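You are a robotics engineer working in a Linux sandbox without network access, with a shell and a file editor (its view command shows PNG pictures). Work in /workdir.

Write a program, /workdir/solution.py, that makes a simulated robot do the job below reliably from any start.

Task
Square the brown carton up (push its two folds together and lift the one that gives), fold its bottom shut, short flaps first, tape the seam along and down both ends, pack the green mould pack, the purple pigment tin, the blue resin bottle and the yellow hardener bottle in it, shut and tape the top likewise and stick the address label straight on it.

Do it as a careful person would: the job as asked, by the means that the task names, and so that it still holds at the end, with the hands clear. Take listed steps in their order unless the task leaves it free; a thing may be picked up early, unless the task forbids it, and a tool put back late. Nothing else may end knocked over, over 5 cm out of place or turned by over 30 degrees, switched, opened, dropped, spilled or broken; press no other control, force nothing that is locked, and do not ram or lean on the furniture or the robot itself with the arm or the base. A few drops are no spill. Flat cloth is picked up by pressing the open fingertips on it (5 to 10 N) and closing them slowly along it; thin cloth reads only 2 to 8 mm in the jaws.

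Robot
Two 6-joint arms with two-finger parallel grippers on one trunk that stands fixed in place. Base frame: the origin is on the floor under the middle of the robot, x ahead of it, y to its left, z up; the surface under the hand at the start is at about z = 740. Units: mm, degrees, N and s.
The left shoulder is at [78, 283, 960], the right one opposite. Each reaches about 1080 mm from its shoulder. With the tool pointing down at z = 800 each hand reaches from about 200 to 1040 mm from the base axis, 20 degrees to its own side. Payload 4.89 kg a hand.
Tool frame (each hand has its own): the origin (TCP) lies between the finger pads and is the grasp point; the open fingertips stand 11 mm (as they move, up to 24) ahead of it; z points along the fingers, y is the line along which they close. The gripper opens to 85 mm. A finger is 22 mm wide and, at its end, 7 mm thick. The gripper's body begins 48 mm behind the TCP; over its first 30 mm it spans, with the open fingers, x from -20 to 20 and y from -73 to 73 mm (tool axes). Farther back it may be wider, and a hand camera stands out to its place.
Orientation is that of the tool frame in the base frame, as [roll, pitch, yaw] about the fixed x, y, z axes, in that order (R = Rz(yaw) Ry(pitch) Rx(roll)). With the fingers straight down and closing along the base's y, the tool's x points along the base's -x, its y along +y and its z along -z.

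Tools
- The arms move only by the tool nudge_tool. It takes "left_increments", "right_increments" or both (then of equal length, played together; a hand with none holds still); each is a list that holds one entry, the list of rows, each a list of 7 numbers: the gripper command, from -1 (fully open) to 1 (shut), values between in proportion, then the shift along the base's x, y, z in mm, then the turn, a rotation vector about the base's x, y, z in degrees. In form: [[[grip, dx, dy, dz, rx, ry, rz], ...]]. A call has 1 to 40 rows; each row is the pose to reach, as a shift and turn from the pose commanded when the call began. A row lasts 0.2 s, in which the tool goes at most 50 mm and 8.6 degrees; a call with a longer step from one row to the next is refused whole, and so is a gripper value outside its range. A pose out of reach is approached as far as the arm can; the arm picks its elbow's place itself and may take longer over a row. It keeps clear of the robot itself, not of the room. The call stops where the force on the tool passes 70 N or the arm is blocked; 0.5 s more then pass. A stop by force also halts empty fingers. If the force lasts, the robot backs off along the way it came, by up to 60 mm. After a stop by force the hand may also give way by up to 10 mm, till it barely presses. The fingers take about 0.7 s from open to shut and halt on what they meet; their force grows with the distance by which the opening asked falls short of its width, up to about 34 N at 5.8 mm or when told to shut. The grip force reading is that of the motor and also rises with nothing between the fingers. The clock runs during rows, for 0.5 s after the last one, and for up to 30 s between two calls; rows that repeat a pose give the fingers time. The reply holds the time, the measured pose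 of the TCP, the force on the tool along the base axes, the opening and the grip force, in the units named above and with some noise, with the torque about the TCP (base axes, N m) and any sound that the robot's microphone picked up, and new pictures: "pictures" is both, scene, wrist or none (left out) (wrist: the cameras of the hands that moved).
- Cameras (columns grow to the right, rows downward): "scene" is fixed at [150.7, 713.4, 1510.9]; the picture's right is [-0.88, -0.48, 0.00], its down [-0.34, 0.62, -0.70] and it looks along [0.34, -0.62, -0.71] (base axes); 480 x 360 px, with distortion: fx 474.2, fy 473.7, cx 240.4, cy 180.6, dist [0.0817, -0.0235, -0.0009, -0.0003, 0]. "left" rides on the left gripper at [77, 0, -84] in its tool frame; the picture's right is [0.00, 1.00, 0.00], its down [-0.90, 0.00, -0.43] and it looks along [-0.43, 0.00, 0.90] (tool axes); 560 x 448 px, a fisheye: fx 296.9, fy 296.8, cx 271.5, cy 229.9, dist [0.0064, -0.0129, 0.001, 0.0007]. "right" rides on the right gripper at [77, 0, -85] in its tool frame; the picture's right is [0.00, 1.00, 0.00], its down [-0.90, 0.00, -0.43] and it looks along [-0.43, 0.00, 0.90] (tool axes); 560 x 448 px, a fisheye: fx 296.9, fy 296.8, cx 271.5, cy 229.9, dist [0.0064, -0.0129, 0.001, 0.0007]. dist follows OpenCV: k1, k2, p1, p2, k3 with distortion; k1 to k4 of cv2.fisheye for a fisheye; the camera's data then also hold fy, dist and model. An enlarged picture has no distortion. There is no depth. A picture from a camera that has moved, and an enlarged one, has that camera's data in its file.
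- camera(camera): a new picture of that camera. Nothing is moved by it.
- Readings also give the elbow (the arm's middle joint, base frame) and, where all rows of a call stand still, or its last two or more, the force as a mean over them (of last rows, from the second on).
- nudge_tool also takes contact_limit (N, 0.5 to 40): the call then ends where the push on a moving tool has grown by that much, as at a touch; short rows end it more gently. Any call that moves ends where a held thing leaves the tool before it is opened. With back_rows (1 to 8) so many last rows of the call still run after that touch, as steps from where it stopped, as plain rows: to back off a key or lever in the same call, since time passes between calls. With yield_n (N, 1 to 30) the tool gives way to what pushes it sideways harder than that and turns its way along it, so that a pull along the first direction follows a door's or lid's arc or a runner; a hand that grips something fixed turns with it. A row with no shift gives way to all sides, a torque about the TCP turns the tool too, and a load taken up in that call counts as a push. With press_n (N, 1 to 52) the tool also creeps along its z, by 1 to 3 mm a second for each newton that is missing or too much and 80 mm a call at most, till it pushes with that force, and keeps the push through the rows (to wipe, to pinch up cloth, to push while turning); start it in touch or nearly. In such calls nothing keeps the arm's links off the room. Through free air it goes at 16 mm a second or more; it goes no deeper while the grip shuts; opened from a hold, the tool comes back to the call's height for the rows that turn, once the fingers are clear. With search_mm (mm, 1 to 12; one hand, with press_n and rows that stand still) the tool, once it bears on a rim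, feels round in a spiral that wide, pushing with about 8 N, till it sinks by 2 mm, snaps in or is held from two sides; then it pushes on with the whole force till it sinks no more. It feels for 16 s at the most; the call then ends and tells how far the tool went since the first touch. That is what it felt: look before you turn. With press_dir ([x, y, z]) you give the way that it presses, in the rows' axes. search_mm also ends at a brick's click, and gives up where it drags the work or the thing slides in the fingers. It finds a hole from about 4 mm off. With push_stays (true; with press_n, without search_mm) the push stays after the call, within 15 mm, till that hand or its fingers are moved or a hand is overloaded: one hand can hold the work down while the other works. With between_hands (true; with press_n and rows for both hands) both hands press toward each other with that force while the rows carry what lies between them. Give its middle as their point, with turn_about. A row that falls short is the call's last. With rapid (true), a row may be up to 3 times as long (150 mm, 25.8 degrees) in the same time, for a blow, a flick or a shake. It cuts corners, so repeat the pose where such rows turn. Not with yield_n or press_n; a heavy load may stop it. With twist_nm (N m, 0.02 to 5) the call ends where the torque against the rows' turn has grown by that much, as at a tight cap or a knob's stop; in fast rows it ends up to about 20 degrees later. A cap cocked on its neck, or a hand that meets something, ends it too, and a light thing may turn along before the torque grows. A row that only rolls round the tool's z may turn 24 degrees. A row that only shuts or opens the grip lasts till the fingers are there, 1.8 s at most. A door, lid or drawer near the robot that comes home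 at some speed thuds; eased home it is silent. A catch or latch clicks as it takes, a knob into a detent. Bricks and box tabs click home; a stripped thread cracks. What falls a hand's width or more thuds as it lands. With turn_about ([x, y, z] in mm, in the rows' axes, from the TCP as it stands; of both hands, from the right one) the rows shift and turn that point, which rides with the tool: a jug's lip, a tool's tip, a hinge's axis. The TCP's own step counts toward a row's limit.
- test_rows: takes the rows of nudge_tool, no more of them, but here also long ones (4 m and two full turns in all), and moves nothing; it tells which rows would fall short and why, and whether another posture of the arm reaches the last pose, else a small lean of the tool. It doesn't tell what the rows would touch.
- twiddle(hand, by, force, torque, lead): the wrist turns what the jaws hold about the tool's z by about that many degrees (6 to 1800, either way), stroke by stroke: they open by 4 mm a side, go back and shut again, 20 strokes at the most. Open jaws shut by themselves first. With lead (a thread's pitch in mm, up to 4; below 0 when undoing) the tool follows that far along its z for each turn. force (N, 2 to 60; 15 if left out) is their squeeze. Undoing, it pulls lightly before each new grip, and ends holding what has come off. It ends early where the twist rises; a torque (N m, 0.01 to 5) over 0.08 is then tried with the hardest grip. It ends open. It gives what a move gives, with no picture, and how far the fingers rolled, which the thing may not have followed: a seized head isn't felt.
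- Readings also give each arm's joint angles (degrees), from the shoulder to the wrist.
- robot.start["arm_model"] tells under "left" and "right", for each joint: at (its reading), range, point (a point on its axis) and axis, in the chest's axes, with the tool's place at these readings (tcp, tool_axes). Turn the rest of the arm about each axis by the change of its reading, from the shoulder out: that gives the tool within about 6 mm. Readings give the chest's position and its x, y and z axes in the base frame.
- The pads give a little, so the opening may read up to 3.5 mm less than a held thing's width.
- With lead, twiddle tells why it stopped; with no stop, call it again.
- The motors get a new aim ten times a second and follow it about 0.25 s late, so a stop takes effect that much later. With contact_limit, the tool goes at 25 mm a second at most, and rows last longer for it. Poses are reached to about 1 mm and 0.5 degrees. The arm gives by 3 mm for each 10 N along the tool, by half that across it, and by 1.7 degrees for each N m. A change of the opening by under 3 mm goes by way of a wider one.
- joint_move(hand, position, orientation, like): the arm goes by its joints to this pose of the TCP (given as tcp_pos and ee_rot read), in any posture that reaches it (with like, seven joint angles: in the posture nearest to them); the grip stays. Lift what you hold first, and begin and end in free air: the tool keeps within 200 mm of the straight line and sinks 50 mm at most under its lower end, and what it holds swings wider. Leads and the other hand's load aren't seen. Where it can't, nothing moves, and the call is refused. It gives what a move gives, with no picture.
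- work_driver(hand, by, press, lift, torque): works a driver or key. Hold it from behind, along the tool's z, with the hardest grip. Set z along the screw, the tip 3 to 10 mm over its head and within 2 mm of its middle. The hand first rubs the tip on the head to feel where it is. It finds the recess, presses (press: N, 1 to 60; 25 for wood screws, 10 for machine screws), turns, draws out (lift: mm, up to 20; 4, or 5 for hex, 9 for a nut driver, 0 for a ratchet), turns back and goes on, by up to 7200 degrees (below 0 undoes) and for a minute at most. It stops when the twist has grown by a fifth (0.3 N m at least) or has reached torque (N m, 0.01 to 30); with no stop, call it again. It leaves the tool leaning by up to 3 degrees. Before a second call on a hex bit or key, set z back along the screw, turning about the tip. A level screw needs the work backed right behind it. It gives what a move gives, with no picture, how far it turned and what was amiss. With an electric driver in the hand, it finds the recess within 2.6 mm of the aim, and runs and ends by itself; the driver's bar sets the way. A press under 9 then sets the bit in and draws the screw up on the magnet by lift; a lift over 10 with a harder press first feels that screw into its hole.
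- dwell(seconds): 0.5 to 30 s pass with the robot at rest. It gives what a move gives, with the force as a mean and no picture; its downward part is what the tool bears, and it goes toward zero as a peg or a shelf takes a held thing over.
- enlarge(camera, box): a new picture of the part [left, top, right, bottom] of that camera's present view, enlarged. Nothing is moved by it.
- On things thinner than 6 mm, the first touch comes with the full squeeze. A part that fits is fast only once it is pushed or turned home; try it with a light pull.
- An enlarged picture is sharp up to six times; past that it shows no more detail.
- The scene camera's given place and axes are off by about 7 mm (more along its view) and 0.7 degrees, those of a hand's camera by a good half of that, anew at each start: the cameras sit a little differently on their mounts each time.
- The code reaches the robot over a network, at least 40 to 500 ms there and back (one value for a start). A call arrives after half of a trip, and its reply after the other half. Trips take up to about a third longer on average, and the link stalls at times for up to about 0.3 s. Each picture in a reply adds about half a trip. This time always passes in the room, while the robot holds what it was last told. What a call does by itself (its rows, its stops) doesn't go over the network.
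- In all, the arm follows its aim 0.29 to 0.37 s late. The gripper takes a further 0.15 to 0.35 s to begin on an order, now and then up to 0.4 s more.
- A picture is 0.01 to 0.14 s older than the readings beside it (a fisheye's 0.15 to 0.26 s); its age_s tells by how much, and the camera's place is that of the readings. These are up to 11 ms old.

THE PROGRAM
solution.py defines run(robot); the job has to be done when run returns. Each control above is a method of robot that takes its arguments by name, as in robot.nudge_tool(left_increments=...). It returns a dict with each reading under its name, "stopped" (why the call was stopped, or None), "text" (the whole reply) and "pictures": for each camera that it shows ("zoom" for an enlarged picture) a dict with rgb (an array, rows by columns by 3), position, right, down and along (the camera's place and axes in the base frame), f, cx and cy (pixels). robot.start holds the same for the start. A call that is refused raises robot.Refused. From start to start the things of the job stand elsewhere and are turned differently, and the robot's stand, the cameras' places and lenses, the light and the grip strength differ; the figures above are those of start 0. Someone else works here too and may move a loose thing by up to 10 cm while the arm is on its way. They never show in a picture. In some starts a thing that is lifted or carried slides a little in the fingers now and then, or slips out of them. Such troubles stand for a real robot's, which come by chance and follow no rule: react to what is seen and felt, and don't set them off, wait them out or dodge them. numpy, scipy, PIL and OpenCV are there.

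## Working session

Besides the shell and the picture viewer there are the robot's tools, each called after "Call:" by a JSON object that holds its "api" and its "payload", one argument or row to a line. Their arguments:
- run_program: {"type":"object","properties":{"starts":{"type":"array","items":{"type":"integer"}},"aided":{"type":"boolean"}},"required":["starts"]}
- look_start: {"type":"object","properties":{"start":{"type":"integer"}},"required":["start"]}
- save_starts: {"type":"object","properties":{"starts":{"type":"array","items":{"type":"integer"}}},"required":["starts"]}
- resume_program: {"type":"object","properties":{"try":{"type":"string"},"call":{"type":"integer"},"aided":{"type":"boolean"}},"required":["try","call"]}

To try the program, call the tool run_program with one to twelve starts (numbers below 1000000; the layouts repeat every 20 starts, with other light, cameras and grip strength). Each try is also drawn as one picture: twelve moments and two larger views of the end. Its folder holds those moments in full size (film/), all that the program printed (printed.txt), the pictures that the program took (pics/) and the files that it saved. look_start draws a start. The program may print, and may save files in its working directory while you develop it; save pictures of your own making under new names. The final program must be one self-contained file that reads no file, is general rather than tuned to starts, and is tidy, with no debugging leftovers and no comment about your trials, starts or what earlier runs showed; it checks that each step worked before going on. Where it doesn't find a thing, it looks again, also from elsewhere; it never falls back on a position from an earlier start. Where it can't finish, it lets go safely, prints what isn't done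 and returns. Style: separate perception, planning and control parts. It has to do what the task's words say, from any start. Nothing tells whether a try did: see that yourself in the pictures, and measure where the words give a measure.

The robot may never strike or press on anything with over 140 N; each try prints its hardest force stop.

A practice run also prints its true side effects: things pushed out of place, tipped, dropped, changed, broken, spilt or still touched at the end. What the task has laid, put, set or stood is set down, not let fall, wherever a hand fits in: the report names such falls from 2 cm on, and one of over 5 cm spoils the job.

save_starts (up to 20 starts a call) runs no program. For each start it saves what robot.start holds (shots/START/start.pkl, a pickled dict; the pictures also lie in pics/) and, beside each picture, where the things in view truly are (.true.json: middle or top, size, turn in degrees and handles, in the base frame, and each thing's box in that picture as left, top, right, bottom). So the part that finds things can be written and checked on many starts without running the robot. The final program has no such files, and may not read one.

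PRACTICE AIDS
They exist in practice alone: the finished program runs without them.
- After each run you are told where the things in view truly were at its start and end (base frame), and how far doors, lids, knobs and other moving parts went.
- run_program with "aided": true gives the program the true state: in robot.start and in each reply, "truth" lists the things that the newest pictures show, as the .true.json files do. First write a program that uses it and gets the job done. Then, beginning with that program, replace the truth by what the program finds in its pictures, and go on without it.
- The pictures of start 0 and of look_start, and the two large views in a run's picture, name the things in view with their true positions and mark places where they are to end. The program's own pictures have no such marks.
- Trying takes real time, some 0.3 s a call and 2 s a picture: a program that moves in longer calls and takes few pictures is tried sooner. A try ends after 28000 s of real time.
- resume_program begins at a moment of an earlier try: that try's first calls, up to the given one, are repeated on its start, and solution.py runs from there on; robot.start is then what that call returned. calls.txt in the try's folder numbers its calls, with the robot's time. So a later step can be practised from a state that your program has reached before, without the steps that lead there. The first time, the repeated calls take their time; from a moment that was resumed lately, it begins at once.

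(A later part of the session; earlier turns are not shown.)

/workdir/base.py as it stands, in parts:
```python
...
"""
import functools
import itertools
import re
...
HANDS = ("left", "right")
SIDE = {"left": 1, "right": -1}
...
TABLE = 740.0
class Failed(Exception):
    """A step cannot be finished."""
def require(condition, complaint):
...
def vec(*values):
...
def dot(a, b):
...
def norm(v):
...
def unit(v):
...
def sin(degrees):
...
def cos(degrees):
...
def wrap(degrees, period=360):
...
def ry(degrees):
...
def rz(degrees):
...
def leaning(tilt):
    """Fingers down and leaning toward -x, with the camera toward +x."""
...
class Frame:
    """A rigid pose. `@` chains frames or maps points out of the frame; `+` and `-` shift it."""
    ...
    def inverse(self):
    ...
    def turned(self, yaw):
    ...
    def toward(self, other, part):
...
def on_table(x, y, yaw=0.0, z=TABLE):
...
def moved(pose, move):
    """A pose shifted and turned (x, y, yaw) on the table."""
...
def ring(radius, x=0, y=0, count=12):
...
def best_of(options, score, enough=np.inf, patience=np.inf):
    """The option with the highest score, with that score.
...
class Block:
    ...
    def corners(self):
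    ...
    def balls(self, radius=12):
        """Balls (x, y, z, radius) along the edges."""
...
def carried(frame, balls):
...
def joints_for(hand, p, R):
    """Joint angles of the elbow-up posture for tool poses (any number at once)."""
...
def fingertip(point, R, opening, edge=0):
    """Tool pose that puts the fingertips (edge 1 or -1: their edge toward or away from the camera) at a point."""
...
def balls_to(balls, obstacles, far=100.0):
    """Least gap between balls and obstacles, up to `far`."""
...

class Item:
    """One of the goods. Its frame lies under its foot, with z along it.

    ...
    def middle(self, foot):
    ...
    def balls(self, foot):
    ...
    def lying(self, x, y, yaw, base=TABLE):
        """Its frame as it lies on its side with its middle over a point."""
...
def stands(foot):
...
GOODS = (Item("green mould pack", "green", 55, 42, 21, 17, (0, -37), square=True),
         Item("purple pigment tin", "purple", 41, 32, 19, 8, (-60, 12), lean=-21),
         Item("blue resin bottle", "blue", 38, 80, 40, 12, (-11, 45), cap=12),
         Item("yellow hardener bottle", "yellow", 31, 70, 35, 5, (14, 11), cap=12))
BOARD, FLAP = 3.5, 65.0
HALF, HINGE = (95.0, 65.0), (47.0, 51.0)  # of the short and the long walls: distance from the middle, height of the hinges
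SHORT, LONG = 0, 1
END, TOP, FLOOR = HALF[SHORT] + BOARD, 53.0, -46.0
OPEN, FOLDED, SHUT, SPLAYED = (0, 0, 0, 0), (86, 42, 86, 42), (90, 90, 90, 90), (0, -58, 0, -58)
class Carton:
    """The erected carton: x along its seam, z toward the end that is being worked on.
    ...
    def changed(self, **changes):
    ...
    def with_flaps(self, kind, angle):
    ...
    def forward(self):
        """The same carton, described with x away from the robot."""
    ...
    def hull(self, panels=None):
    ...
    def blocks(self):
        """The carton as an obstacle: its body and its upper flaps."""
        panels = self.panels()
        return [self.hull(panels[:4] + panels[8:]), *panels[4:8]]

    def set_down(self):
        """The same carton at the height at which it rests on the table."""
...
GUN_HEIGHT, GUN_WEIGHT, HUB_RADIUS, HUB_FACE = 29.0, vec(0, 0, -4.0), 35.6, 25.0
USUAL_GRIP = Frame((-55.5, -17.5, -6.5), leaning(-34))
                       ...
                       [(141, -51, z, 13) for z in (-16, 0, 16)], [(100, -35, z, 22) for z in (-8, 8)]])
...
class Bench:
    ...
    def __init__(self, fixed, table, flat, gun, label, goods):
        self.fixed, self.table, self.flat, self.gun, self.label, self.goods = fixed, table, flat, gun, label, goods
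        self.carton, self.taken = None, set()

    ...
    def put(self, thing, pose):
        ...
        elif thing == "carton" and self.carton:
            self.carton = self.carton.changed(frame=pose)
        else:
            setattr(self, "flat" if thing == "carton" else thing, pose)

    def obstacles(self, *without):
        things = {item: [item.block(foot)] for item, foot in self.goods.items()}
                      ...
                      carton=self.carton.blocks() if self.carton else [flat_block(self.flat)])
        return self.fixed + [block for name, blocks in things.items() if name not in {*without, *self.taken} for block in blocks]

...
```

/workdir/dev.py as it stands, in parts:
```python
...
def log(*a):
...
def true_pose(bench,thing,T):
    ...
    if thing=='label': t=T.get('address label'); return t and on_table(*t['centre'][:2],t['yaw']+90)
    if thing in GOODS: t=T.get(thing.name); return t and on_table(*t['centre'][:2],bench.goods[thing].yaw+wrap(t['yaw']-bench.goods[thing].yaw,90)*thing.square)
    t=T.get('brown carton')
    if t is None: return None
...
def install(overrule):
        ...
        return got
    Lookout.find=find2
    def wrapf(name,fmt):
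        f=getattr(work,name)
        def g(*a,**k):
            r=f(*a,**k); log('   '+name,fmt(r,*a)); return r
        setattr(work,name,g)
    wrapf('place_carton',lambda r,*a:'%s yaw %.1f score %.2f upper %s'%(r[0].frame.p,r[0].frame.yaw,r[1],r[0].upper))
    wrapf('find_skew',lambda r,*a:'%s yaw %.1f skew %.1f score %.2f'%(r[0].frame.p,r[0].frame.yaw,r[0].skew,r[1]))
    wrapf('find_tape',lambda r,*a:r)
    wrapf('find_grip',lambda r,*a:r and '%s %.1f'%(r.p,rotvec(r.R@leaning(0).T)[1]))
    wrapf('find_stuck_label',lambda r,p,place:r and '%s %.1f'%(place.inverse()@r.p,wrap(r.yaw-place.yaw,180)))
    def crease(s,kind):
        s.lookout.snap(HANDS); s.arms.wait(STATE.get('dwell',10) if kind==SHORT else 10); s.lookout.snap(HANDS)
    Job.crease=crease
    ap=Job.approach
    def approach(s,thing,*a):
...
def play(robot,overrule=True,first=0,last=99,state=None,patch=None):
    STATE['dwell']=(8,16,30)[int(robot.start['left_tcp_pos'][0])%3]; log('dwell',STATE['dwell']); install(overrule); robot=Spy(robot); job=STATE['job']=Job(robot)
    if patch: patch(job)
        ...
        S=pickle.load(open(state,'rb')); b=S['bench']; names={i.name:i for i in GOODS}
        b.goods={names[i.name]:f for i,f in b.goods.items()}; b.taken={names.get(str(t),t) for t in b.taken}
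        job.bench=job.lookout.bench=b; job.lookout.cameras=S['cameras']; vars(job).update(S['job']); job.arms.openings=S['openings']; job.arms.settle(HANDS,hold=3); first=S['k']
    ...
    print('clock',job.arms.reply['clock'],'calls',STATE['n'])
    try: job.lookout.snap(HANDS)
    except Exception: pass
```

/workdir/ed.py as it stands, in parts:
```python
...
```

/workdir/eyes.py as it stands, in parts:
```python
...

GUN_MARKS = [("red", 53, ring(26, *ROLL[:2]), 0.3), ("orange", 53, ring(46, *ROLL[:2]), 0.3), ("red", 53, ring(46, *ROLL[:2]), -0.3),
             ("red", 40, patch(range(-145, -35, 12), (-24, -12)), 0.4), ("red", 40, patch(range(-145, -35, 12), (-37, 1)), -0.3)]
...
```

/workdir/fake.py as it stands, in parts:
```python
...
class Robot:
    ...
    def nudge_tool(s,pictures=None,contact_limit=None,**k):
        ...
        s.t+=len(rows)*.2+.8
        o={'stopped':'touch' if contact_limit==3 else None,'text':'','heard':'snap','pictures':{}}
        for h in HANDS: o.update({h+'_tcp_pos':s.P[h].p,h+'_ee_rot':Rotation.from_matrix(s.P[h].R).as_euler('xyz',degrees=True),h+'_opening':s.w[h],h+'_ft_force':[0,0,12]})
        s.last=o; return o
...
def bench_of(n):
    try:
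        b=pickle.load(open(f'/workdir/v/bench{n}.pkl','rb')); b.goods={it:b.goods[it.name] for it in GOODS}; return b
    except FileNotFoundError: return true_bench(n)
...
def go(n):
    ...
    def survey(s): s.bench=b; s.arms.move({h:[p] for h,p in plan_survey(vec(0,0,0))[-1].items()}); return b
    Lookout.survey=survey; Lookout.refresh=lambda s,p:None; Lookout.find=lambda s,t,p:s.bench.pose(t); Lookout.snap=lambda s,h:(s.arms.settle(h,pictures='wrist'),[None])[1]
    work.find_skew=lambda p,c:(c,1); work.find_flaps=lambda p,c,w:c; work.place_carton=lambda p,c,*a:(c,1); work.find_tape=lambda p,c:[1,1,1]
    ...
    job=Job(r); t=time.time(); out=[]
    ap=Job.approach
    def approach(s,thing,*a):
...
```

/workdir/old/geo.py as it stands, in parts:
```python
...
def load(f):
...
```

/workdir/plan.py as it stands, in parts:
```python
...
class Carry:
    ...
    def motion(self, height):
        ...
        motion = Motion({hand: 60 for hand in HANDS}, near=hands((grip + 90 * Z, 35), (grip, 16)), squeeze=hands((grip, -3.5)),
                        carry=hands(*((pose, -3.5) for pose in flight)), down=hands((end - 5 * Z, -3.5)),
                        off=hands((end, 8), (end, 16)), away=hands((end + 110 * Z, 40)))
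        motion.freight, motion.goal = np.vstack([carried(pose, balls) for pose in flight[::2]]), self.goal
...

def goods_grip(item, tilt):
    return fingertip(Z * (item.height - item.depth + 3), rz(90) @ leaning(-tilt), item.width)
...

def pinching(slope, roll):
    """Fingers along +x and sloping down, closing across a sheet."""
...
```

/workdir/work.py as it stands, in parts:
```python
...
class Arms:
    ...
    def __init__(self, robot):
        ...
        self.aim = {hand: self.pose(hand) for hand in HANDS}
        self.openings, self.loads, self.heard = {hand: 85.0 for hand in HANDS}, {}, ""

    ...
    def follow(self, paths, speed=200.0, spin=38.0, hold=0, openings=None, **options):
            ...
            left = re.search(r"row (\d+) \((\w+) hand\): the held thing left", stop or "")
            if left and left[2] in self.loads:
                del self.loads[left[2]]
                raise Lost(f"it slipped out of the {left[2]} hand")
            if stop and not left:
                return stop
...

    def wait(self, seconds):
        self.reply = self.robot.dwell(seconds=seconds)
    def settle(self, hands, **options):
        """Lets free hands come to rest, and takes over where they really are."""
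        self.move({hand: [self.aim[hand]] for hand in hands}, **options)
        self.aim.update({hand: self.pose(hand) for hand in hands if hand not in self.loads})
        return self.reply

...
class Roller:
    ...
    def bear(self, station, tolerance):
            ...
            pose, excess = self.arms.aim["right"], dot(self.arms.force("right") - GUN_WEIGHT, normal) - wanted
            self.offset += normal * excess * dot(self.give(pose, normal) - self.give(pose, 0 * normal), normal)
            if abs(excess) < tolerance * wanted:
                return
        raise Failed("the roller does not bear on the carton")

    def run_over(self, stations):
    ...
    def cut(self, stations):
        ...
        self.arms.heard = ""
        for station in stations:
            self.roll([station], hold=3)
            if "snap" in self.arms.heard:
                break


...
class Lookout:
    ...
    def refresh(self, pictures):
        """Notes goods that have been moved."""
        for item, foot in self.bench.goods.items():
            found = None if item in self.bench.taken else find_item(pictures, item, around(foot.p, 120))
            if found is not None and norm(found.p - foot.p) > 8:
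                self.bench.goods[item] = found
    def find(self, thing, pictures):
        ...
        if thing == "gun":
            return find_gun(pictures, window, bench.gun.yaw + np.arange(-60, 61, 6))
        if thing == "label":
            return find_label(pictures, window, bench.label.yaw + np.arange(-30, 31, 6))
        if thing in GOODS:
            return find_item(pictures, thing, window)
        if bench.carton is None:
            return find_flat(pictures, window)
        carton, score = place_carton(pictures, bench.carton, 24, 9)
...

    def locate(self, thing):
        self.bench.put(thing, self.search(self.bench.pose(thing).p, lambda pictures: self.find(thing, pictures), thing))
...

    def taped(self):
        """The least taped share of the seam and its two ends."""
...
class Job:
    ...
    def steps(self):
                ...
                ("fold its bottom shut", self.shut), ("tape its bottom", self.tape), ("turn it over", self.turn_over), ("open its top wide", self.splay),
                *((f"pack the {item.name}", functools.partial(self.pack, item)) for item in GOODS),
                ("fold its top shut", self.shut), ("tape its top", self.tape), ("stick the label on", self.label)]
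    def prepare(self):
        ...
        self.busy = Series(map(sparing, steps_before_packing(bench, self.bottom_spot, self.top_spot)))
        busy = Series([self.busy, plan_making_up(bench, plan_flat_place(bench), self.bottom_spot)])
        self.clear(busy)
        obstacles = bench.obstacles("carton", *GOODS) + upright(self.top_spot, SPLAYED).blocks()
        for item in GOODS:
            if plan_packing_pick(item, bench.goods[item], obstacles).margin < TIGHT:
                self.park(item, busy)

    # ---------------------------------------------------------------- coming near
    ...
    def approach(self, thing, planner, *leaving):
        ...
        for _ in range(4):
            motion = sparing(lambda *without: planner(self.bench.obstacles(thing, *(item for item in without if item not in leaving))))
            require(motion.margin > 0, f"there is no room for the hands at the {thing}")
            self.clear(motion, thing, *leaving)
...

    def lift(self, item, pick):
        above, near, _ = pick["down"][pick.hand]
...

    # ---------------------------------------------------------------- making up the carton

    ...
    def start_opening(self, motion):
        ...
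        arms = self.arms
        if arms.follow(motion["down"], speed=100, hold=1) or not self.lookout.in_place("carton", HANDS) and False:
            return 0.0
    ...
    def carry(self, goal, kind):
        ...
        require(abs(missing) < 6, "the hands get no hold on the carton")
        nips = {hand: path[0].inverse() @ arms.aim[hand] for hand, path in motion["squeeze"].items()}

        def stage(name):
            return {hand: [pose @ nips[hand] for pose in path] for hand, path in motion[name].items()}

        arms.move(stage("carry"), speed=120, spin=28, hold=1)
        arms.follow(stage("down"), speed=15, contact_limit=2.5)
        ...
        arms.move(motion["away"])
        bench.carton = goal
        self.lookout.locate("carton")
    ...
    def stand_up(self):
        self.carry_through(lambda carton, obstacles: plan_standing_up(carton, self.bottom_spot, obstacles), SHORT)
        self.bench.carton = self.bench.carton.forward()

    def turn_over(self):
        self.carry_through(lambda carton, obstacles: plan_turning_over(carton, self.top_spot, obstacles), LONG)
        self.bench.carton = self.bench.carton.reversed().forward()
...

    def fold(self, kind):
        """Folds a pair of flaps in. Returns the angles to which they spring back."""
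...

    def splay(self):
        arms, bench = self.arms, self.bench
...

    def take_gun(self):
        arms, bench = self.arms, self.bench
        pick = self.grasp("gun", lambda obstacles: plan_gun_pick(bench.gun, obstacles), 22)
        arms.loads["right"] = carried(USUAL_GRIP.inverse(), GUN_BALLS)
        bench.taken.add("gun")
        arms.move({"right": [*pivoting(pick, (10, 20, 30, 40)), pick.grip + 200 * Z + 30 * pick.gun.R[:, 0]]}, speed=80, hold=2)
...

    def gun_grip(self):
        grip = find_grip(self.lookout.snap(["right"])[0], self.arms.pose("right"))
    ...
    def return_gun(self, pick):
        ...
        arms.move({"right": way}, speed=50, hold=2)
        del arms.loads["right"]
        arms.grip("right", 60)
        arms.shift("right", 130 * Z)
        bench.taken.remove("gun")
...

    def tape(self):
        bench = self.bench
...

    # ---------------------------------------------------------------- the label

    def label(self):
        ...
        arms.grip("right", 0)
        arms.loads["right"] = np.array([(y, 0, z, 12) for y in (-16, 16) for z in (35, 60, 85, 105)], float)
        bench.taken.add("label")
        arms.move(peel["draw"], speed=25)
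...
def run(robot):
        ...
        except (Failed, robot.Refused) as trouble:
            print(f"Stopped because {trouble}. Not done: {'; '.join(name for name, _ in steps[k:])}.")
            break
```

```bash
cd /workdir && cat > e1.py <<'E'
from ed import *
# ---- base
sub('base.py','''        """The carton as an obstacle: its body and its upper flaps."""
        panels = self.panels()
        return [self.hull(panels[:4] + panels[8:]), *panels[4:8]]''','''        """The carton as an obstacle: its upper flaps and its body, which is hollow while it stands wide open."""
        panels = self.panels()
        return panels[:8] if self.gapes else [self.hull(panels[:4] + panels[8:]), *panels[4:8]]

    @property
    def gapes(self):
        return self.upper[LONG] < -20''')
sub('base.py','self.carton, self.taken = None, set()','self.carton, self.taken, self.packed = None, set(), set()')
sub('base.py','''            self.carton = self.carton.changed(frame=pose)
''','''            self.goods.update({item: pose @ self.carton.frame.inverse() @ foot for item, foot in self.goods.items() if self.inside(item)})
            self.carton = self.carton.changed(frame=pose)
''')
sub('base.py','''    def obstacles(self, *without):''','''    def floors(self, point):
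        """The heights on which a thing may rest at a point: the table's, or else those of the open carton's floor and of the goods on it."""
        if self.carton and self.carton.gapes and (np.abs(self.carton.frame.inverse() @ point)[:2] < HALF).all():
            return [self.carton.frame.p[2] + FLOOR + rise for rise in (-2, 18, 38)]
        return [TABLE]

    def inside(self, item):
        return self.floors(item.middle(self.goods[item]))[0] > TABLE

    def movable(self, *leaving):
        """The goods that could be moved aside, but for some."""
        return [item for item in GOODS if item not in (*leaving, *self.taken) and not self.inside(item)]

    def obstacles(self, *without):''')
sub('base.py','''        return self.fixed + [block''','''        return self.fixed + [block''')
sub('base.py','''class Item:''','''GOODS_SEEN = 0.2


class Item:''') if 0 else None
# ---- eyes
sub('eyes.py','''GUN_MARKS =''','''ITEM_SEEN = 0.2  # the least score of an item's outline


def refind_item(pictures, item, foot):
    """An item that rests about as it is known to, or None."""
    fit, base = (fit_standing, foot.p[2]) if stands(foot) else (fit_lying, foot.p[2] - item.width / 2)
    found, score = fit(pictures, item, item.middle(foot), base)
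    return found if score > ITEM_SEEN else None


def find_fallen(pictures, item, window, floors):
    """An item that stands or lies anywhere in a window, or None. `floors` gives the heights on which it may rest at a point."""
    marks, places = [(item.colour, 28, np.vstack([ring(7), ring(15)]), 1.0), (item.colour, 28, ring(62, count=20), -1.0)], []
    for _ in range(2):
        places.append(spot(pictures, marks, window, [0.0], 5.0, allowed=lambda grid: np.all([norm(grid - other[:2]) > 45 for other in places], 0))[0].p)
    fits = [(foot, score + 0.03 * stands(foot) - 0.001 * (base - floors(place)[0]))
            for place in places for base in floors(place) for foot, score in (fit(pictures, item, place, base) for fit in (fit_standing, fit_lying))]
    foot, score = max(fits, key=lambda fit: fit[1])
    return foot if score > ITEM_SEEN + 0.05 else None


GUN_MARKS =''')
# ---- plan
between('plan.py','def goods_grip(','def pinching(','''# Grips of the goods: the fingers' tilt from the item's axis, and the slope from upright along which they come near.
STANDING_GRIPS = ((3, 0), (20, 20), (-20, 20), (35, 35), (-35, 35), (40, 75), (-40, 75))
RAISING_GRIPS, LYING_GRIPS = ((50, 15), (-40, 15)), ((90, 0), (-90, 0), (70, 0), (110, 0))


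def goods_grip(item, tilt):
    deeper = item.width * np.interp(abs(tilt), (35, 40, 90), (0, 0.125, 0.25))
    return fingertip(Z * (item.height - item.depth + 3), rz(90) @ leaning(-tilt), item.width) @ Frame(deeper * Z)


def picking(item, foot, hand, tilt, slope):
    """The way to an item that is to be taken or set down."""
    grip = goods_grip(item, tilt)
    pose = foot @ grip
    out = unit(-pose.R[:, 2] * (1, 1, 0))
    near = 45 * (out * sin(slope) + Z * cos(slope))
    far = near + (85 + 50 * (foot.p[2] > TABLE + 1)) * (out * sin(slope / 2) + Z * cos(slope / 2))
    motion = Motion({hand: item.width + 16}, down={hand: [pose + far, pose + near, pose]})
    motion.hand, motion.grip, motion.foot, motion.tilt, motion.slope = hand, grip, foot, tilt, slope
    motion.freight = np.vstack([item.balls(foot + shift) for shift in (near / 2, near, (near + far) / 2)])
    return motion


def plan_pick(item, foot, grips, obstacles, hands=HANDS):
    def twist(option):
        pose = foot.turned(option[1]) @ goods_grip(item, 0)
        return abs(joints_for(option[0], pose.p, pose.R)[5]) + 400 * (option[0] == "left")

    options = sorted(itertools.product(hands, range(0, 360, 15 if stands(foot) and not item.square else 90)), key=twist)
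    return roomiest((picking(item, foot.turned(yaw), hand, tilt, slope) for tilt, slope in grips for hand, yaw in options
                     if stands(foot) or foot.turned(yaw).R[2, 1] * np.sign(tilt) < -0.9), obstacles)


def plan_packing_pick(item, foot, obstacles):
    return plan_pick(item, foot, [(item.tilt, item.tilt - 3)], obstacles)


def plan_parking_pick(item, foot, obstacles, hands=HANDS):
    """Any grip of a standing item; of a lying one, if there is room, a grip in which it can be stood up."""
    pick = plan_pick(item, foot, STANDING_GRIPS if stands(foot) else RAISING_GRIPS, obstacles, hands)
    return pick if stands(foot) or pick.margin > 3 else plan_pick(item, foot, LYING_GRIPS, obstacles, hands)


def plan_put(item, bench, hand):
    """The way of a held item to the free place in the carton that is nearest to its own."""
    carton, obstacles = bench.carton, bench.obstacles()
    packed = [other.block(foot) for other, foot in bench.goods.items() if other is not item and bench.inside(other)]
    swept = np.sqrt(FLAP ** 2 - (HINGE[SHORT] - FLOOR - item.height) ** 2) if not item.lean else 5
    limit = vec(HALF[SHORT] - swept, HALF[LONG] - 0.5) - item.width / 2

    def putting(x, y, yaw):
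        lean = np.sign(x) * item.lean * (abs(x) > 30)
        edge = -np.sign(lean) * item.width / 2 * X
        feet = [carton.frame @ Frame(vec(x * part, y * part, FLOOR + z) + edge, ry(-lean)) @ Frame(-edge, rz(yaw))
                for z, part in ((185, 0.6), (88, 0.85), (0, 1))]
        motion = Motion({hand: item.width + 10}, down={hand: [foot @ goods_grip(item, item.tilt) for foot in feet]})
        motion.hand, motion.foot = hand, carton.frame @ Frame((x, y, FLOOR - 2), rz(yaw))
        return motion

    def room(motion):
        free = balls_to(item.balls(motion.foot), packed)
        return min(free, motion.room(obstacles) + 2) if free > 0 else free - 10

    steps = (0, -3, 3, -6, 6, *range(-132, 133, 12))
    places = sorted({tuple(np.clip(vec(x, y) + item.place, -limit, limit)) for x in steps for y in steps}, key=lambda place: norm(vec(*place) - item.place))
    return best_of((putting(*place, yaw) for place in places for yaw in (0, 180)), room, 4, 40)[0]


def plan_parking(item, pick, bench, spot, busy):
    """The way down to a free place for an item, clear of some motions and good for taking it from there."""
    obstacles, low = bench.obstacles(item), busy.balls
    carton = upright(spot, SPLAYED)
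    later, low = bench.obstacles(item, "carton") + [carton.hull()], low[low[:, 2] - low[:, 3] < TABLE + 140]
    here = (*item.middle(pick.foot)[:2], pick.foot.yaw)
    start = on_table(*here) if abs(pick.tilt) < 60 else item.lying(*here).turned(180 * (pick.tilt < 0))

    def room(place):
        block = item.block(place)
        if not bench.supports(block.corners()):
            return -np.inf
        free = min(0.5 * balls_to(low, [block]), balls_to(item.balls(place), obstacles + later[-1:]) - 15)
        if free > 3:
            free = min(free, picking(item, place, pick.hand, pick.tilt, pick.slope).room(obstacles))
        if free > 3 and stands(place):
            return min(free, picking(item, place, pick.hand, item.tilt, 0).room(later))
        return min(free, plan_pick(item, place, RAISING_GRIPS, obstacles).margin) if free > 3 else free

    moves = itertools.product(range(-400, 401, 20), range(-400, 401, 20), (0, 90, -90, 180))
    moves = sorted(moves, key=lambda move: np.hypot(*move[:2]) + abs(move[2]))
    place, margin = best_of((moved(start, move) for move in moves), room, 18, 4000)
    require(margin > 3, f"there is no room to move the {item} aside")
    return picking(item, place, pick.hand, pick.tilt, pick.slope)


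''')
sub('base.py','(-60, 12), lean=-21)','(-60, 12), lean=21)')
# ---- work
sub('work.py','''self.openings, self.loads, self.heard = {hand: 85.0 for hand in HANDS}, {}, ""''','''self.openings, self.loads, self.held, self.heard = {hand: 85.0 for hand in HANDS}, {}, {}, ""''')
sub('work.py','''            if left and left[2] in self.loads:
                del self.loads[left[2]]
                raise Lost(f"it slipped out of the {left[2]} hand")
''','''            for hand in list(self.loads):
                if left and left[2] == hand or self.width(hand) < self.held[hand] - 12:
                    del self.loads[hand]
                    raise Lost(f"it slipped out of the {hand} hand")
''')
sub('work.py','''    def wait(self, seconds):''','''    def take(self, hand, balls):
        """Notes that a shut hand holds a thing of some shape."""
        self.loads[hand], self.held[hand] = balls, self.width(hand)

    def release(self, hand, opening):
        del self.loads[hand]
        self.grip(hand, opening)

    def let_go(self):
        """Lowers what the hands still hold until it rests, and lifts them clear."""
        for hand in list(self.loads):
            with contextlib.suppress(Lost):
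                self.follow({hand: [self.aim[hand] + (TABLE - self.aim[hand].p[2]) * Z]}, contact_limit=4)
                self.release(hand, self.width(hand) + 14)
        self.follow({hand: [pose + max(1060 - pose.p[2], 0) * Z] for hand, pose in self.aim.items()}, contact_limit=15)

    def wait(self, seconds):''')
sub('base.py','import functools\n','import contextlib\nimport functools\n')
sub('work.py','''        """Lets free hands come to rest, and takes over where they really are."""
        self.move({hand: [self.aim[hand]] for hand in hands}, **options)
        self.aim.update({hand: self.pose(hand) for hand in hands if hand not in self.loads})
''','''        """Lets hands come to rest, and draws the record of the free ones' aims toward where they are."""
        self.move({hand: [self.aim[hand]] for hand in hands}, **options)
        for hand in set(hands) & set(self.free()):
            aim, pose = self.aim[hand], self.pose(hand)
            self.aim[hand] = aim.toward(pose, 1.0 if aim.apart(pose)[0] > 4 else 0.4)
''')
sub('work.py','''        for item, foot in self.bench.goods.items():
            found = None if item in self.bench.taken else find_item(pictures, item, around(foot.p, 120))
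''','''        for item in self.bench.movable():
            foot = self.bench.goods[item]
            found = find_item(pictures, item, around(foot.p, 120)) if stands(foot) else None
''')
sub('work.py','''            return find_item(pictures, thing, window)
''','''            return refind_item(pictures, thing, bench.goods[thing])
''')
between('work.py','    def locate(self, thing):','    def taped(self):','''    def find_anywhere(self, thing, pictures):
        """As find, but goods may have fallen over or rolled away."""
        bench = self.bench
        return find_fallen(pictures, thing, around(bench.pose(thing).p, 280), bench.floors) if thing in GOODS else self.find(thing, pictures)

    def locate(self, thing):
        self.bench.put(thing, self.search(self.bench.pose(thing).p, lambda pictures: self.find_anywhere(thing, pictures), thing))

    def shift_seen(self, thing, pictures):
        """How far from its known place pictures show a thing; if that is little, it becomes its known place."""
        known, found = self.bench.pose(thing), self.find(thing, pictures)
        shift = np.inf if found is None else norm(found.p - known.p)
        if shift < 12:
            self.bench.put(thing, found)
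        return shift

    def in_place(self, thing, hands):
        """Whether a thing is still in its place, as seen from where the hands are."""
        found = self.find(thing, self.snap(hands))
        return found is not None and norm(found.p - self.bench.pose(thing).p) < 6

    def look_inside(self, hand):
        """Finds the open carton and the goods packed in it from where a hand is. Returns the goods that it does not see in their places."""
        pictures = self.snap([hand])
        frame = self.find("carton", pictures)
        if frame is None:
            self.locate("carton")
        else:
            self.bench.put("carton", frame)
        return [item for item in GOODS if item in self.bench.packed and self.shift_seen(item, pictures) >= 12]

''')
sub('work.py','''*((f"pack the {item.name}", functools.partial(self.pack, item)) for item in GOODS),''','''*((f"pack the {item}", functools.partial(self.pack, GOODS[:k + 1])) for k, item in enumerate(GOODS)),''')
sub('work.py','''        busy = Series([self.busy, plan_making_up(bench, plan_flat_place(bench), self.bottom_spot)])
        self.clear(busy)
        obstacles = bench.obstacles("carton", *GOODS) + upright(self.top_spot, SPLAYED).blocks()
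        for item in GOODS:
            if plan_packing_pick(item, bench.goods[item], obstacles).margin < TIGHT:
                self.park(item, busy)
''','''        self.busy.append(plan_making_up(bench, plan_flat_place(bench), self.bottom_spot))
        self.clear(self.busy)
        obstacles = bench.obstacles("carton", *GOODS) + upright(self.top_spot, SPLAYED).blocks()
        for item in GOODS:
            if plan_packing_pick(item, bench.goods[item], obstacles).margin < TIGHT:
                self.park(item, self.busy)
''')
sub('work.py','''        self.bench.carton = self.bench.carton.forward()

    def turn_over''','''        self.bench.carton = self.bench.carton.forward()
        self.busy.pop()

    def turn_over''')
sub('work.py','''            motion = sparing(lambda *without: planner(self.bench.obstacles(thing, *(item for item in without if item not in leaving))))
''','''            motion = sparing(lambda *without: planner(self.bench.obstacles(thing, *(self.bench.movable(*leaving) if without else ()))))
''')
sub('work.py','''        for item in GOODS:
            if item not in (*leaving, *self.bench.taken) and balls_to(''','''        for item in self.bench.movable(*leaving):
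            if balls_to(''')
between('work.py','    def lift(self, item, pick):','    # ---------------------------------------------------------------- making up','''    def set_down(self, item, put):
        """Lowers a held item and lets go of it, unless it meets something high above its place. Returns whether it did."""
        arms, hand = self.arms, put.hand
        above, near, place = put["down"][hand]
        arms.move({hand: [near]}, speed=120)
        for rise, speed in ((14, 25), (-12, 15), (-12, 15)):
            arms.follow({hand: [place + rise * Z]}, speed=speed, contact_limit=3)
            if arms.force(hand)[2] > 2:
                break
        if arms.aim[hand].p[2] > place.p[2] + 22:
            arms.move({hand: [near, above]}, speed=100)
            return False
        arms.release(hand, item.width + 10)
        arms.move({hand: [arms.aim[hand] @ Frame(-(item.depth + 8) * Z), above]})
        self.bench.goods[item] = put.foot
        return True

    def transfer(self, item, pick, aim):
        """Lifts a grasped item and sets it down in the way that `aim` leads to. Returns False, and where it fell, if it slips."""
        arms, bench, hand = self.arms, self.bench, pick.hand
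        arms.take(hand, carried(pick.grip.inverse(), item.block(Frame()).balls()))
        bench.taken.add(item)
        try:
            arms.move({hand: pick["down"][hand][1::-1]}, speed=150)
            require(any(self.set_down(item, aim()) for _ in range(3)), f"something is in the way of the {item}")
            return True
        except Lost:
            bench.goods[item] = on_table(*arms.aim[hand].p[:2])
            arms.shift(hand, max(980 - arms.aim[hand].p[2], 0) * Z)
            self.lookout.locate(item)
            return False
        finally:
            bench.taken.remove(item)

    def park(self, item, busy, *leaving):
        """Stands an item on the table, out of the way of some motions."""
        bench = self.bench

        def aim():
            self.go_to(put)
            return put

        for _ in range(5):
            pick = self.grasp(item, lambda obstacles: plan_parking_pick(item, bench.goods[item], obstacles), item.width, item, *leaving)
            put = plan_parking(item, pick, bench, self.top_spot, busy)
            if self.transfer(item, pick, aim):
                if self.lookout.shift_seen(item, self.lookout.snap([pick.hand])) >= 12 or pick.tilt not in dict(STANDING_GRIPS):
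                    self.lookout.locate(item)
                if stands(bench.goods[item]):
                    return
        raise Failed(f"the {item} cannot be stood aside")

    def stow(self, item):
        """Puts an item that stands within reach into the carton, and checks on all that is in it."""
        bench, lookout = self.bench, self.lookout
        pick = self.grasp(item, lambda obstacles: plan_packing_pick(item, bench.goods[item], obstacles), item.width, item)

        def aim():
            for _ in range(3):
                put = plan_put(item, bench, pick.hand)
                self.go_to(put)
                lookout.look_inside(pick.hand)
                better = plan_put(item, bench, pick.hand)
                if max(better.start[pick.hand].apart(self.arms.aim[pick.hand])) < 15:
                    return better
            raise Failed("the carton does not stay in its place")

        if self.transfer(item, pick, aim):
            bench.packed.add(item)
        else:
            self.go_to(plan_put(item, bench, pick.hand))
        for other in lookout.look_inside(pick.hand):
            known = bench.goods[other]
            lookout.locate(other)
            if not stands(bench.goods[other]) or norm(bench.goods[other].p - known.p) > 15:
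                bench.packed.remove(other)

    def pack(self, goods):
        """Sees to it that some goods are in the carton, upright and in their places as far as the fingers can reach them."""
        bench = self.bench
        for _ in range(10):
            item = next((item for item in goods if item not in bench.packed), None)
            if item is None:
                bench.taken.update(GOODS if len(goods) == len(GOODS) else ())
                return
            foot, obstacles = bench.goods[item], bench.obstacles(item, *bench.movable())
            if stands(foot) and plan_packing_pick(item, foot, obstacles).margin > 3:
                self.stow(item)
            elif bench.inside(item) and plan_parking_pick(item, foot, obstacles).margin <= 0:
                bench.packed.add(item)
            else:
                self.park(item, self.busy)
        raise Failed(f"the {item} does not come to stand in the carton")

''')
sub('work.py','''        if arms.follow(motion["down"], speed=100, hold=1) or not self.lookout.in_place("carton", HANDS) and False:''','''        if arms.follow(motion["down"], speed=100, hold=1) or not self.lookout.in_place("carton", HANDS):''') if 0 else None
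sub('work.py','''        arms.loads["right"] = carried(USUAL_GRIP.inverse(), GUN_BALLS)
''','''        arms.take("right", carried(USUAL_GRIP.inverse(), GUN_BALLS))
''')
sub('work.py','''        del arms.loads["right"]
        arms.grip("right", 60)
''','''        arms.release("right", 60)
''')
sub('work.py','''        arms.loads["right"] = np.array([(y, 0, z, 12) for y in (-16, 16) for z in (35, 60, 85, 105)], float)
''','''        arms.take("right", np.array([(y, 0, z, 12) for y in (-16, 16) for z in (35, 60, 85, 105)], float))
''')
sub('work.py','''        del arms.loads["right"]
        arms.grip("right", 16)
''','''        arms.release("right", 16)
''')
E
python3 e1.py; grep -n "start_opening" -A3 runs/045_start*/log.txt | grep "find carton" | cut -c1-160
```

```text
runs/045_start16/log.txt-32-   find carton got-true None | known-true [ 0.6 -0. ] -0.4 | got-known None 0.1s
runs/045_start2/log.txt-80-   find carton got-true None | known-true [-2.   0.6] -0.4 | got-known None 0.2s
runs/045_start3/log.txt-68-   find carton got-true [ 1.4 -1.7] -0.0 | known-true [-0.3  0.3] -0.1 | got-known [ 1.7 -2.1] 0.1 1.7s
```

```bash
cd /workdir && cat > e1.py <<'E'
from ed import *
sub('work.py','''        if arms.follow(motion["down"], speed=100, hold=1) or not self.lookout.in_place("carton", HANDS) and False:
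            return 0.0
''','''        if arms.follow(motion["down"], speed=100) or arms.follow({hand: path[:1] for hand, path in motion["squeeze"].items()}, contact_limit=8):
            return 0.0
''')
between('work.py','        arms.move(stage("carry"), speed=120','        bench.carton = goal','''        stop = arms.follow(stage("carry"), speed=120, spin=28, hold=1)
        arms.follow({hand: [pose - (250 if stop else 11) * Z] for hand, pose in arms.aim.items()}, speed=15, contact_limit=2.5)
        axis = unit(arms.aim["left"].p - arms.aim["right"].p)
        arms.move({hand: [pose + 20 * SIDE[hand] * axis] for hand, pose in arms.aim.items()}, speed=60)
        require(not stop, f"the carton met something ({stop})")
        arms.move(motion["away"])
''')
sub('work.py','''        def stage(name):
            return {hand: [pose @ nips[hand] for pose in path] for hand, path in motion[name].items()}

        stop = arms.follow(stage("carry"), speed''','''        stop = arms.follow({hand: [pose @ nips[hand] for pose in path] for hand, path in motion["carry"].items()}, speed''')
sub('work.py','''motion["squeeze"].items()}

        stop''','''motion["squeeze"].items()}
        stop''')
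sub('plan.py','''carry=hands(*((pose, -3.5) for pose in flight)), down=hands((end - 5 * Z, -3.5)),
                        off=hands((end, 8), (end, 16)), away=hands((end + 110 * Z, 40)))''','''carry=hands(*((pose, -3.5) for pose in flight)), off=hands((end, 16)), away=hands((end + 110 * Z, 40)))''')
between('work.py','    def fold(self, kind):','    def splay(self):','''    def fold(self, kind, force):
        """Folds a pair of flaps in, with some force at most. Returns the angles to which they spring back."""
        arms, bench = self.arms, self.bench
        motion = self.approach("carton", lambda obstacles: plan_folding(bench.carton, kind, obstacles))
        arms.move(motion["beside"])
        jammed = arms.follow(motion["fold"], speed=50, **({"contact_limit": force} if kind == LONG else {}))
        if not jammed:
            arms.follow(motion["crease"], speed=25, contact_limit=force)
            arms.wait(10)
            start = np.argmin([norm(pose.p - arms.aim["left"].p) for pose in motion["back"]["left"]])
            arms.move({hand: path[start:] for hand, path in motion["back"].items()}, speed=70)
        arms.move(motion["away"])
        return self.lookout.inspect(bench.carton.with_flaps(kind, 86 if kind == SHORT else 10 if jammed else 40).upper, (kind, kind + 2))

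    def shut(self):
        """Folds the short flaps and then the long ones; harder if they do not stay."""
        for short, long in ((6, 14), (12, 24), (16, 34)):
            if self.bench.carton.upper[LONG::2].max() < 15 and self.fold(SHORT, short).min() < 78 and short < 16:
                continue
            if self.fold(LONG, long).min() >= 27:
                return
        raise Failed("the flaps do not stay folded")

''')
sub('work.py','''            self.offset += normal * excess * dot(self.give(pose, normal) - self.give(pose, 0 * normal), normal)
            if abs(excess) < tolerance * wanted:
                return
        raise Failed("the roller does not bear on the carton")
''','''            self.offset = np.clip(self.offset + normal * excess * dot(self.give(pose, normal) - self.give(pose, 0 * normal), normal), -25, 25)
            if abs(excess) < tolerance * wanted:
                break
''')
sub('work.py','''        for station in stations:
            self.roll([station], hold=3)
            if "snap" in self.arms.heard:
                break
''','''        for station in stations + [(*station[:4], 2 * station[4]) for station in stations[1:]]:
            self.roll([station], hold=3)
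            if "snap" in self.arms.heard:
                break
''')
between('work.py','    def take_gun(self):','    def gun_grip(self):','''    def lift_gun(self, pick):
        arms = self.arms
        arms.take("right", carried(USUAL_GRIP.inverse(), GUN_BALLS))
        self.bench.taken.add("gun")
        arms.move({"right": [*pivoting(pick, (10, 20, 30, 40)), pick.grip + 200 * Z + 30 * pick.gun.R[:, 0]]}, speed=80, hold=2)

''')
between('work.py','    def tape(self):','    # ---------------------------------------------------------------- the label','''    def find_dropped_gun(self):
        arms, bench = self.arms, self.bench
        gun = arms.aim["right"] @ USUAL_GRIP.inverse()
        bench.gun = on_table(*gun.p[:2], gun.yaw, TABLE + GUN_HEIGHT)
        arms.let_go()
        bench.taken.remove("gun")
        self.lookout.locate("gun")

    def tape(self):
        """Takes the gun, lays a strip and puts the gun back; again if the strip is not whole or the gun slips."""
        bench, home, laid = self.bench, None, False
        for _ in range(4):
            self.clear(sparing(lambda *without: plan_taping(bench.carton, USUAL_GRIP, bench.obstacles("carton", "gun", *without))))
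            pick = self.grasp("gun", lambda obstacles: plan_gun_pick(bench.gun, obstacles), 22)
            home = home or pick
            try:
                self.lift_gun(pick)
                if not laid:
                    self.lay_strip()
                    laid = True
                self.return_gun(home)
            except Lost:
                self.find_dropped_gun()
                continue
            laid = self.lookout.taped() > 0.8
            if laid:
                return
        raise Failed("the tape does not stick all along")

''')
sub('work.py','''            return find_gun(pictures, window, bench.gun.yaw + np.arange(-60, 61, 6))''','''            return find_gun(pictures, window, bench.gun.yaw + np.arange(-60, 61, 6))''')
sub('work.py','''        """As find, but goods may have fallen over or rolled away."""
        bench = self.bench
        return find_fallen(pictures, thing, around(bench.pose(thing).p, 280), bench.floors) if thing in GOODS else self.find(thing, pictures)
''','''        """As find, but what can be dropped may have fallen over, turned round or rolled away."""
        window = around(self.bench.pose(thing).p, 280)
        if thing in GOODS:
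            return find_fallen(pictures, thing, window, self.bench.floors)
        return find_gun(pictures, window) if thing == "gun" else self.find(thing, pictures)
''')
sub('work.py','''            print(f"Stopped because {trouble}. Not done: {'; '.join(name for name, _ in steps[k:])}.")
            break
''','''            print(f"Stopped because {trouble}. Not done: {'; '.join(name for name, _ in steps[k:])}.")
            break
    with contextlib.suppress(Failed, robot.Refused):
        job.arms.let_go()
''')
# dev
between('dev.py','    def crease(s,kind):','    ap=Job.approach','')
sub('dev.py',"STATE['dwell']=(8,16,30)[int(robot.start['left_tcp_pos'][0])%3]; log('dwell',STATE['dwell']); ","")
sub('dev.py',"""    if thing in GOODS: t=T.get(thing.name); return t and on_table(*t['centre'][:2],bench.goods[thing].yaw+wrap(t['yaw']-bench.goods[thing].yaw,90)*thing.square)
""","""    if thing in GOODS:
        t=T.get(thing.name)
        return None if not t or t.get('tilt',0)>15 else on_table(*t['centre'][:2],bench.goods[thing].yaw+wrap(t['yaw']-bench.goods[thing].yaw,90)*thing.square,bench.floors(vec(*t['centre']))[0])
""")
sub('dev.py',"""    Lookout.find=find2
""","""    Lookout.find=find2
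    fa=Lookout.find_anywhere
    def fa2(s,thing,pictures):
        got=fa(s,thing,pictures); t=STATE['seen'].get('red tape gun' if thing=='gun' else str(thing),{})
        if thing in GOODS or thing=='gun': log('   anywhere',thing,got and ((thing.middle(got) if thing in GOODS else got.p),'axis',got.R[:,2]*10,'yaw %.0f'%got.yaw),'true',[t.get(k) for k in('centre','yaw','tilt')])
        return got
    Lookout.find_anywhere=fa2
    li=Lookout.look_inside
    def li2(s,hand):
        r=li(s,hand); c=true_pose(s.bench,'carton',STATE['seen']) or s.bench.carton.frame
        log('   inside',[str(i) for i in r],*['%s%s t%.0f'%(i.colour,c.inverse()@t['centre'],t.get('tilt',0)) for i in GOODS for t in [STATE['seen'].get(i.name)] if t and (s.bench.inside(i))],
            *['HELD %s%s t%.0f'%(i.colour,s.arms.pose(hand).inverse()@t['centre']-goods_grip(i,i.tilt).inverse()@i.middle(Frame()),t.get('tilt',0)) for i in GOODS for t in [STATE['seen'].get(i.name)] if t and i in s.bench.taken])
        return r
    Lookout.look_inside=li2
""")
sub('dev.py',"b.taken={names.get(str(t),t) for t in b.taken}","b.taken={names.get(str(t),t) for t in b.taken}; b.packed={names[i.name] for i in getattr(b,'packed',())}")
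sub('dev.py',"    try: job.lookout.snap(HANDS)","    try: job.lookout.snap(HANDS); job.arms.let_go()")
sub('fake.py',"Lookout.refresh=lambda s,p:None;","Lookout.refresh=lambda s,p:None; Lookout.find_anywhere=lambda s,t,p:s.bench.pose(t);")
sub('fake.py',"'touch' if contact_limit==3 else None","'touch' if contact_limit==3 and len(rows)==6 else None")
sub('fake.py',"h+'_ft_force':[0,0,12]","h+'_ft_force':[0,0,12 if s.w[h]>40 else 0]")
E
python3 e1.py; export OMP_NUM_THREADS=1; (timeout 500 python3 fake.py 0 2 6 11 > v/f1.txt 2>&1 & timeout 500 python3 fake.py 1 4 7 16 > v/f2.txt 2>&1; wait); cat v/f1.txt v/f2.txt
```

```text
   !! there is no room to turn the carton
   !! there is no room for the hands at the carton
    carton l lim84(j2@4/20) self211 fore133 trunk100 table90 | r lim92(j2@0/20) self236 fore66 trunk69 table90 | mutual194 | ob -1 [ 14. 424. 330.] ball [ 769.  239. 1002.   43.] [490.   80.  808.5] [490.  80. 740.]
   !! there is no room for the hands at the carton
0 490,80,-15 490,80,-30 sim 247 calls 120 pics 35 cpu 118 pu15 bl25 ye28 | ca45 ca15 | ca9 ca-1 | ca26 ca28 | gu28 FAILED tape its bottom: there is no free way for the hands ['tape:670', 'lay_strip:632', 'approach:46', 'approach:336', 'go_to:328', 'travel:115', 'plan_trip:134']
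Traceback (most recent call last):
  File "/workdir/fake.py", line 57, in <module>
    for n in sys.argv[1:]: go(int(n))
                           ~~^^^^^^^^
  File "/workdir/fake.py", line 51, in go
    for name,step in job.steps(): step(); out.append('|')
                                  ~~~~^^
  File "/workdir/work.py", line 453, in pack
    item = next((item for item in goods if item not in bench.packed), None)
  File "/workdir/work.py", line 453, in <genexpr>
    item = next((item for item in goods if item not in bench.packed), None)
                                                       ^^^^^^^^^^^^
AttributeError: 'Bench' object has no attribute 'packed'
Traceback (most recent call last):
  File "/workdir/fake.py", line 57, in <module>
    for n in sys.argv[1:]: go(int(n))
                           ~~^^^^^^^^
  File "/workdir/fake.py", line 51, in go
    for name,step in job.steps(): step(); out.append('|')
                                  ~~~~^^
  File "/workdir/work.py", line 453, in pack
    item = next((item for item in goods if item not in bench.packed), None)
  File "/workdir/work.py", line 453, in <genexpr>
    item = next((item for item in goods if item not in bench.packed), None)
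                                                       ^^^^^^^^^^^^
AttributeError: 'Bench' object has no attribute 'packed'
```

```bash
cd /workdir && sed -i 's/b.goods={it:b.goods\[it.name\] for it in GOODS}; return b/b.goods={it:b.goods[it.name] for it in GOODS}; b.packed=set(); return b/' fake.py && export OMP_NUM_THREADS=1; cat tb.py | head -40; (timeout 560 python3 fake.py 1 4 7 16 2 6 11 13 15 > v/f2.txt 2>&1 &) ; cat > t2.py <<'E'
import fake,pickle
from fake import *
job=go(0); b=job.bench
for k in b.fixed[:1]: k.view.results={}
pickle.dump((b,job.arms.aim,job.arms.loads,job.bottom_spot),open('v/j0.pkl','wb'))
print(b.flat.p,b.flat.yaw,b.gun.p,b.gun.yaw,b.label.p,b.label.yaw,{i.colour:f.p.round() for i,f in b.goods.items()})
E
timeout 500 python3 t2.py | tail -1
```

```text
from plan import *
import glob,json,time,pickle
np.set_printoptions(precision=1,suppress=True,linewidth=170)
def layout(s):
    T={}
    for f in glob.glob(f'/workdir/shots/{s%20}/pics/*.true.json'):
        for t in json.load(open(f))['things']: T[t['name']]=t
    for f in glob.glob(f'/workdir/runs/043_start{s%20}/survey.pkl'):
        for r in pickle.load(open(f,'rb')):
            for t in r.get('truth') or []: T[t['name']]=t
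    return T
def true_bench(s):
    T=layout(s); i=T['brown carton inside']; F=on_table(*i['top'][:2],i['yaw']+90)@Frame((45,-62,0))
    g=T['red tape gun']; gun=Frame(g['centre'],rz(g['yaw'])); l=T['address label']; label=on_table(*l['centre'][:2],l['yaw']+90)
    goods={it:on_table(*T[it.name]['centre'][:2],T[it.name]['yaw']) for it in GOODS}
    fixed=feeder_blocks(label); pts=[b.corners() for b in fixed+gun_blocks(gun)+[flat_block(F)]+[it.block(f) for it,f in goods.items()]]
    T.setdefault('carton leaflet',dict(centre=[800,150,873],yaw=-90,size=[420,193,265]))
    for n,t in T.items():
        if 'leaflet' in n:
            f=on_table(*t['centre'][:2],wrap(t['yaw']+90,180))@Frame((-103,0,0)); fixed+=leaflet_blocks(f); pts.append(f@[(0,210,0),(0,-210,0)])
        elif len(t.get('size',()))==3 and not any(w in n for w in ('brown','label','gun','pack','tin','bottle')):
            fixed.append(Block(Frame(t['centre'],rz(t['yaw'])),t['size'],min(t['size'][:2])/2*('base' not in n))); pts.append(fixed[-1].corners())
    return Bench(fixed,ConvexHull(np.vstack(pts)[:,:2]).equations,F,gun,label,goods)
def why(m,ob):
    o=[]
    for h,s in m.sweeps.items():
        body=s.links(3)[:,:sum(LINK_BALLS[3:])+5]; lim=np.minimum(s.q-JOINT_LOW,JOINT_HIGH-s.q); k=np.unravel_index(lim.argmin(),lim.shape)
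        o.append('%s lim%.0f(j%d@%d/%d) self%.0f fore%.0f trunk%.0f table%.0f'%(h[0],5*lim.min(),k[1],k[0],len(lim),2*(ball_gap(s.links(0,3),s.links(6))-24),ball_gap(s.links(4,5),s.links(8))-10,s.gap([TRUNK]),(body[...,2]-body[...,3]).min()-750))
    if len(m.sweeps)==2: o.append('mutual%.0f'%ball_gap(*[s.balls for s in m.sweeps.values()]))
    d=[b.distance(m.balls[:,:3])-m.balls[:,3] for b in ob]; k=int(np.argmin([x.min() for x in d]))
    o.append('ob %.0f %s ball %s'%(d[k].min(),(2*ob[k].half).round() if hasattr(ob[k],'half') else 'clutter',m.balls[d[k].argmin()].round()))
    return ' | '.join(o)
[390.9  64.1 740. ] -5.516904940426035 [463.5 332.5 769. ] -1.8719501589694898 [ 568.5 -118.2  740. ] 0.3285049377533934 {'green': array([ 292., -168.,  740.]), 'purple': array([ 526., -180.,  740.]), 'blue': array([ 360., -220.,  740.]), 'yellow': array([ 610., -223.,  740.])}
```

```bash
cd /workdir && export OMP_NUM_THREADS=1; cat > t2.py <<'E'
import fake,pickle
from fake import *
b,aim,loads,spot=pickle.load(open('v/j0.pkl','rb'))
names={i.name:i for i in GOODS}; b.goods={names[i.name]:f for i,f in b.goods.items()}
print([ (k.frame.p,round(k.frame.yaw)) for k in b.fixed if hasattr(k,'frame')], b.carton.frame.p,b.carton.frame.yaw,b.carton.upper)
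m=plan_taping(b.carton,USUAL_GRIP,b.obstacles('carton')); print([x.margin for x in m])
ob=b.obstacles(); op={'left':85,'right':22}
for nm,P in (('start',aim),('goal',m.start)):
    M=Motion(op,loads,w={h:[P[h]] for h in HANDS}); print(nm,{h:P[h].p for h in HANDS},M.room(ob),why(M,ob))
b.carton=None
fl=plan_flat_place(b); tube=squared(fl); print('tube',tube.frame.p,tube.frame.yaw)
ob=b.obstacles('carton',*GOODS)
for half in (0,180):
  end=Carton(on_table(*spot.p[:2],spot.yaw+half)).set_down()
  for kind in (0,1):
    m=plan_carry(end,end,kind,ob); print(half,kind,m.margin,why(m,ob))
E
timeout 500 python3 t2.py; cat v/f2.txt
```

```text
[(array([ 648.5, -117.8,  777. ]), 0), (array([ 668.5, -117.7,  808. ]), 0), (array([ 726., -486.,  872.]), 0), (array([ 927., -486., 1240.]), 0), (array([736.9, 199.6, 872. ]), 2), (array([ 937.8,  206.6, 1240. ]), 2)] [490.  80. 856.] 70.0 [86. 40. 86. 40.]
[np.float64(-120.0), -2000.0, np.float64(-21.325697727632758)]
start {'left': array([ 150.,  860., 1100.]), 'right': array([444.9, 315.1, 969. ])} 45 l lim270(j2@0/1) self468 fore112 trunk100 table398 | r lim205(j2@0/1) self492 fore100 trunk100 table264 | mutual96 | ob 81 [ 14. 424. 330.] ball [626. 276. 896.  13.]
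goal {'left': array([ 470.6,   26.7, 1000.9]), 'right': array([ 549.2,  261.7, 1109.3])} -120.0 l lim313(j2@0/1) self488 fore91 trunk100 table298 | r lim-60(j2@0/1) self521 fore164 trunk100 table314 | mutual27 | ob 30 [197. 137. 167.] ball [538. 212. 916.  13.]
tube [386.4  17.3 808.5] 84.48309505957397
0 0 10.85302364783147 l lim103(j2@3/20) self243 fore73 trunk100 table144 | r lim82(j5@19/20) self490 fore157 trunk100 table144 | mutual179 | ob 11 [ 14. 424. 330.] ball [728.  -9. 915.  21.]
0 1 36.62548331826443 l lim229(j2@4/20) self432 fore146 trunk100 table148 | r lim188(j2@3/20) self386 fore136 trunk100 table148 | mutual134 | ob 37 [ 14. 424. 330.] ball [596. 116. 752.   6.]
180 0 10.85302364783147 l lim103(j2@3/20) self243 fore73 trunk100 table144 | r lim82(j5@19/20) self490 fore157 trunk100 table144 | mutual179 | ob 11 [ 14. 424. 330.] ball [728.  -9. 915.  21.]
180 1 36.62548331826433 l lim229(j2@4/20) self432 fore146 trunk100 table148 | r lim188(j2@3/20) self386 fore136 trunk100 table148 | mutual134 | ob 37 [ 14. 424. 330.] ball [596. 116. 752.   6.]
1 465,5,-15 515,55,0 sim 775 calls 373 pics 95 cpu 44 gr29 bl25 | ca25 ca25 | ca27 ca32 ca35 | ca26 ca45 | gu25 ca38 | ca39 ca32 | ca45 | gr28 | pu20 | bl21 | ye17 | ca26 ca45 | gu45 ca33 | la28 |
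```

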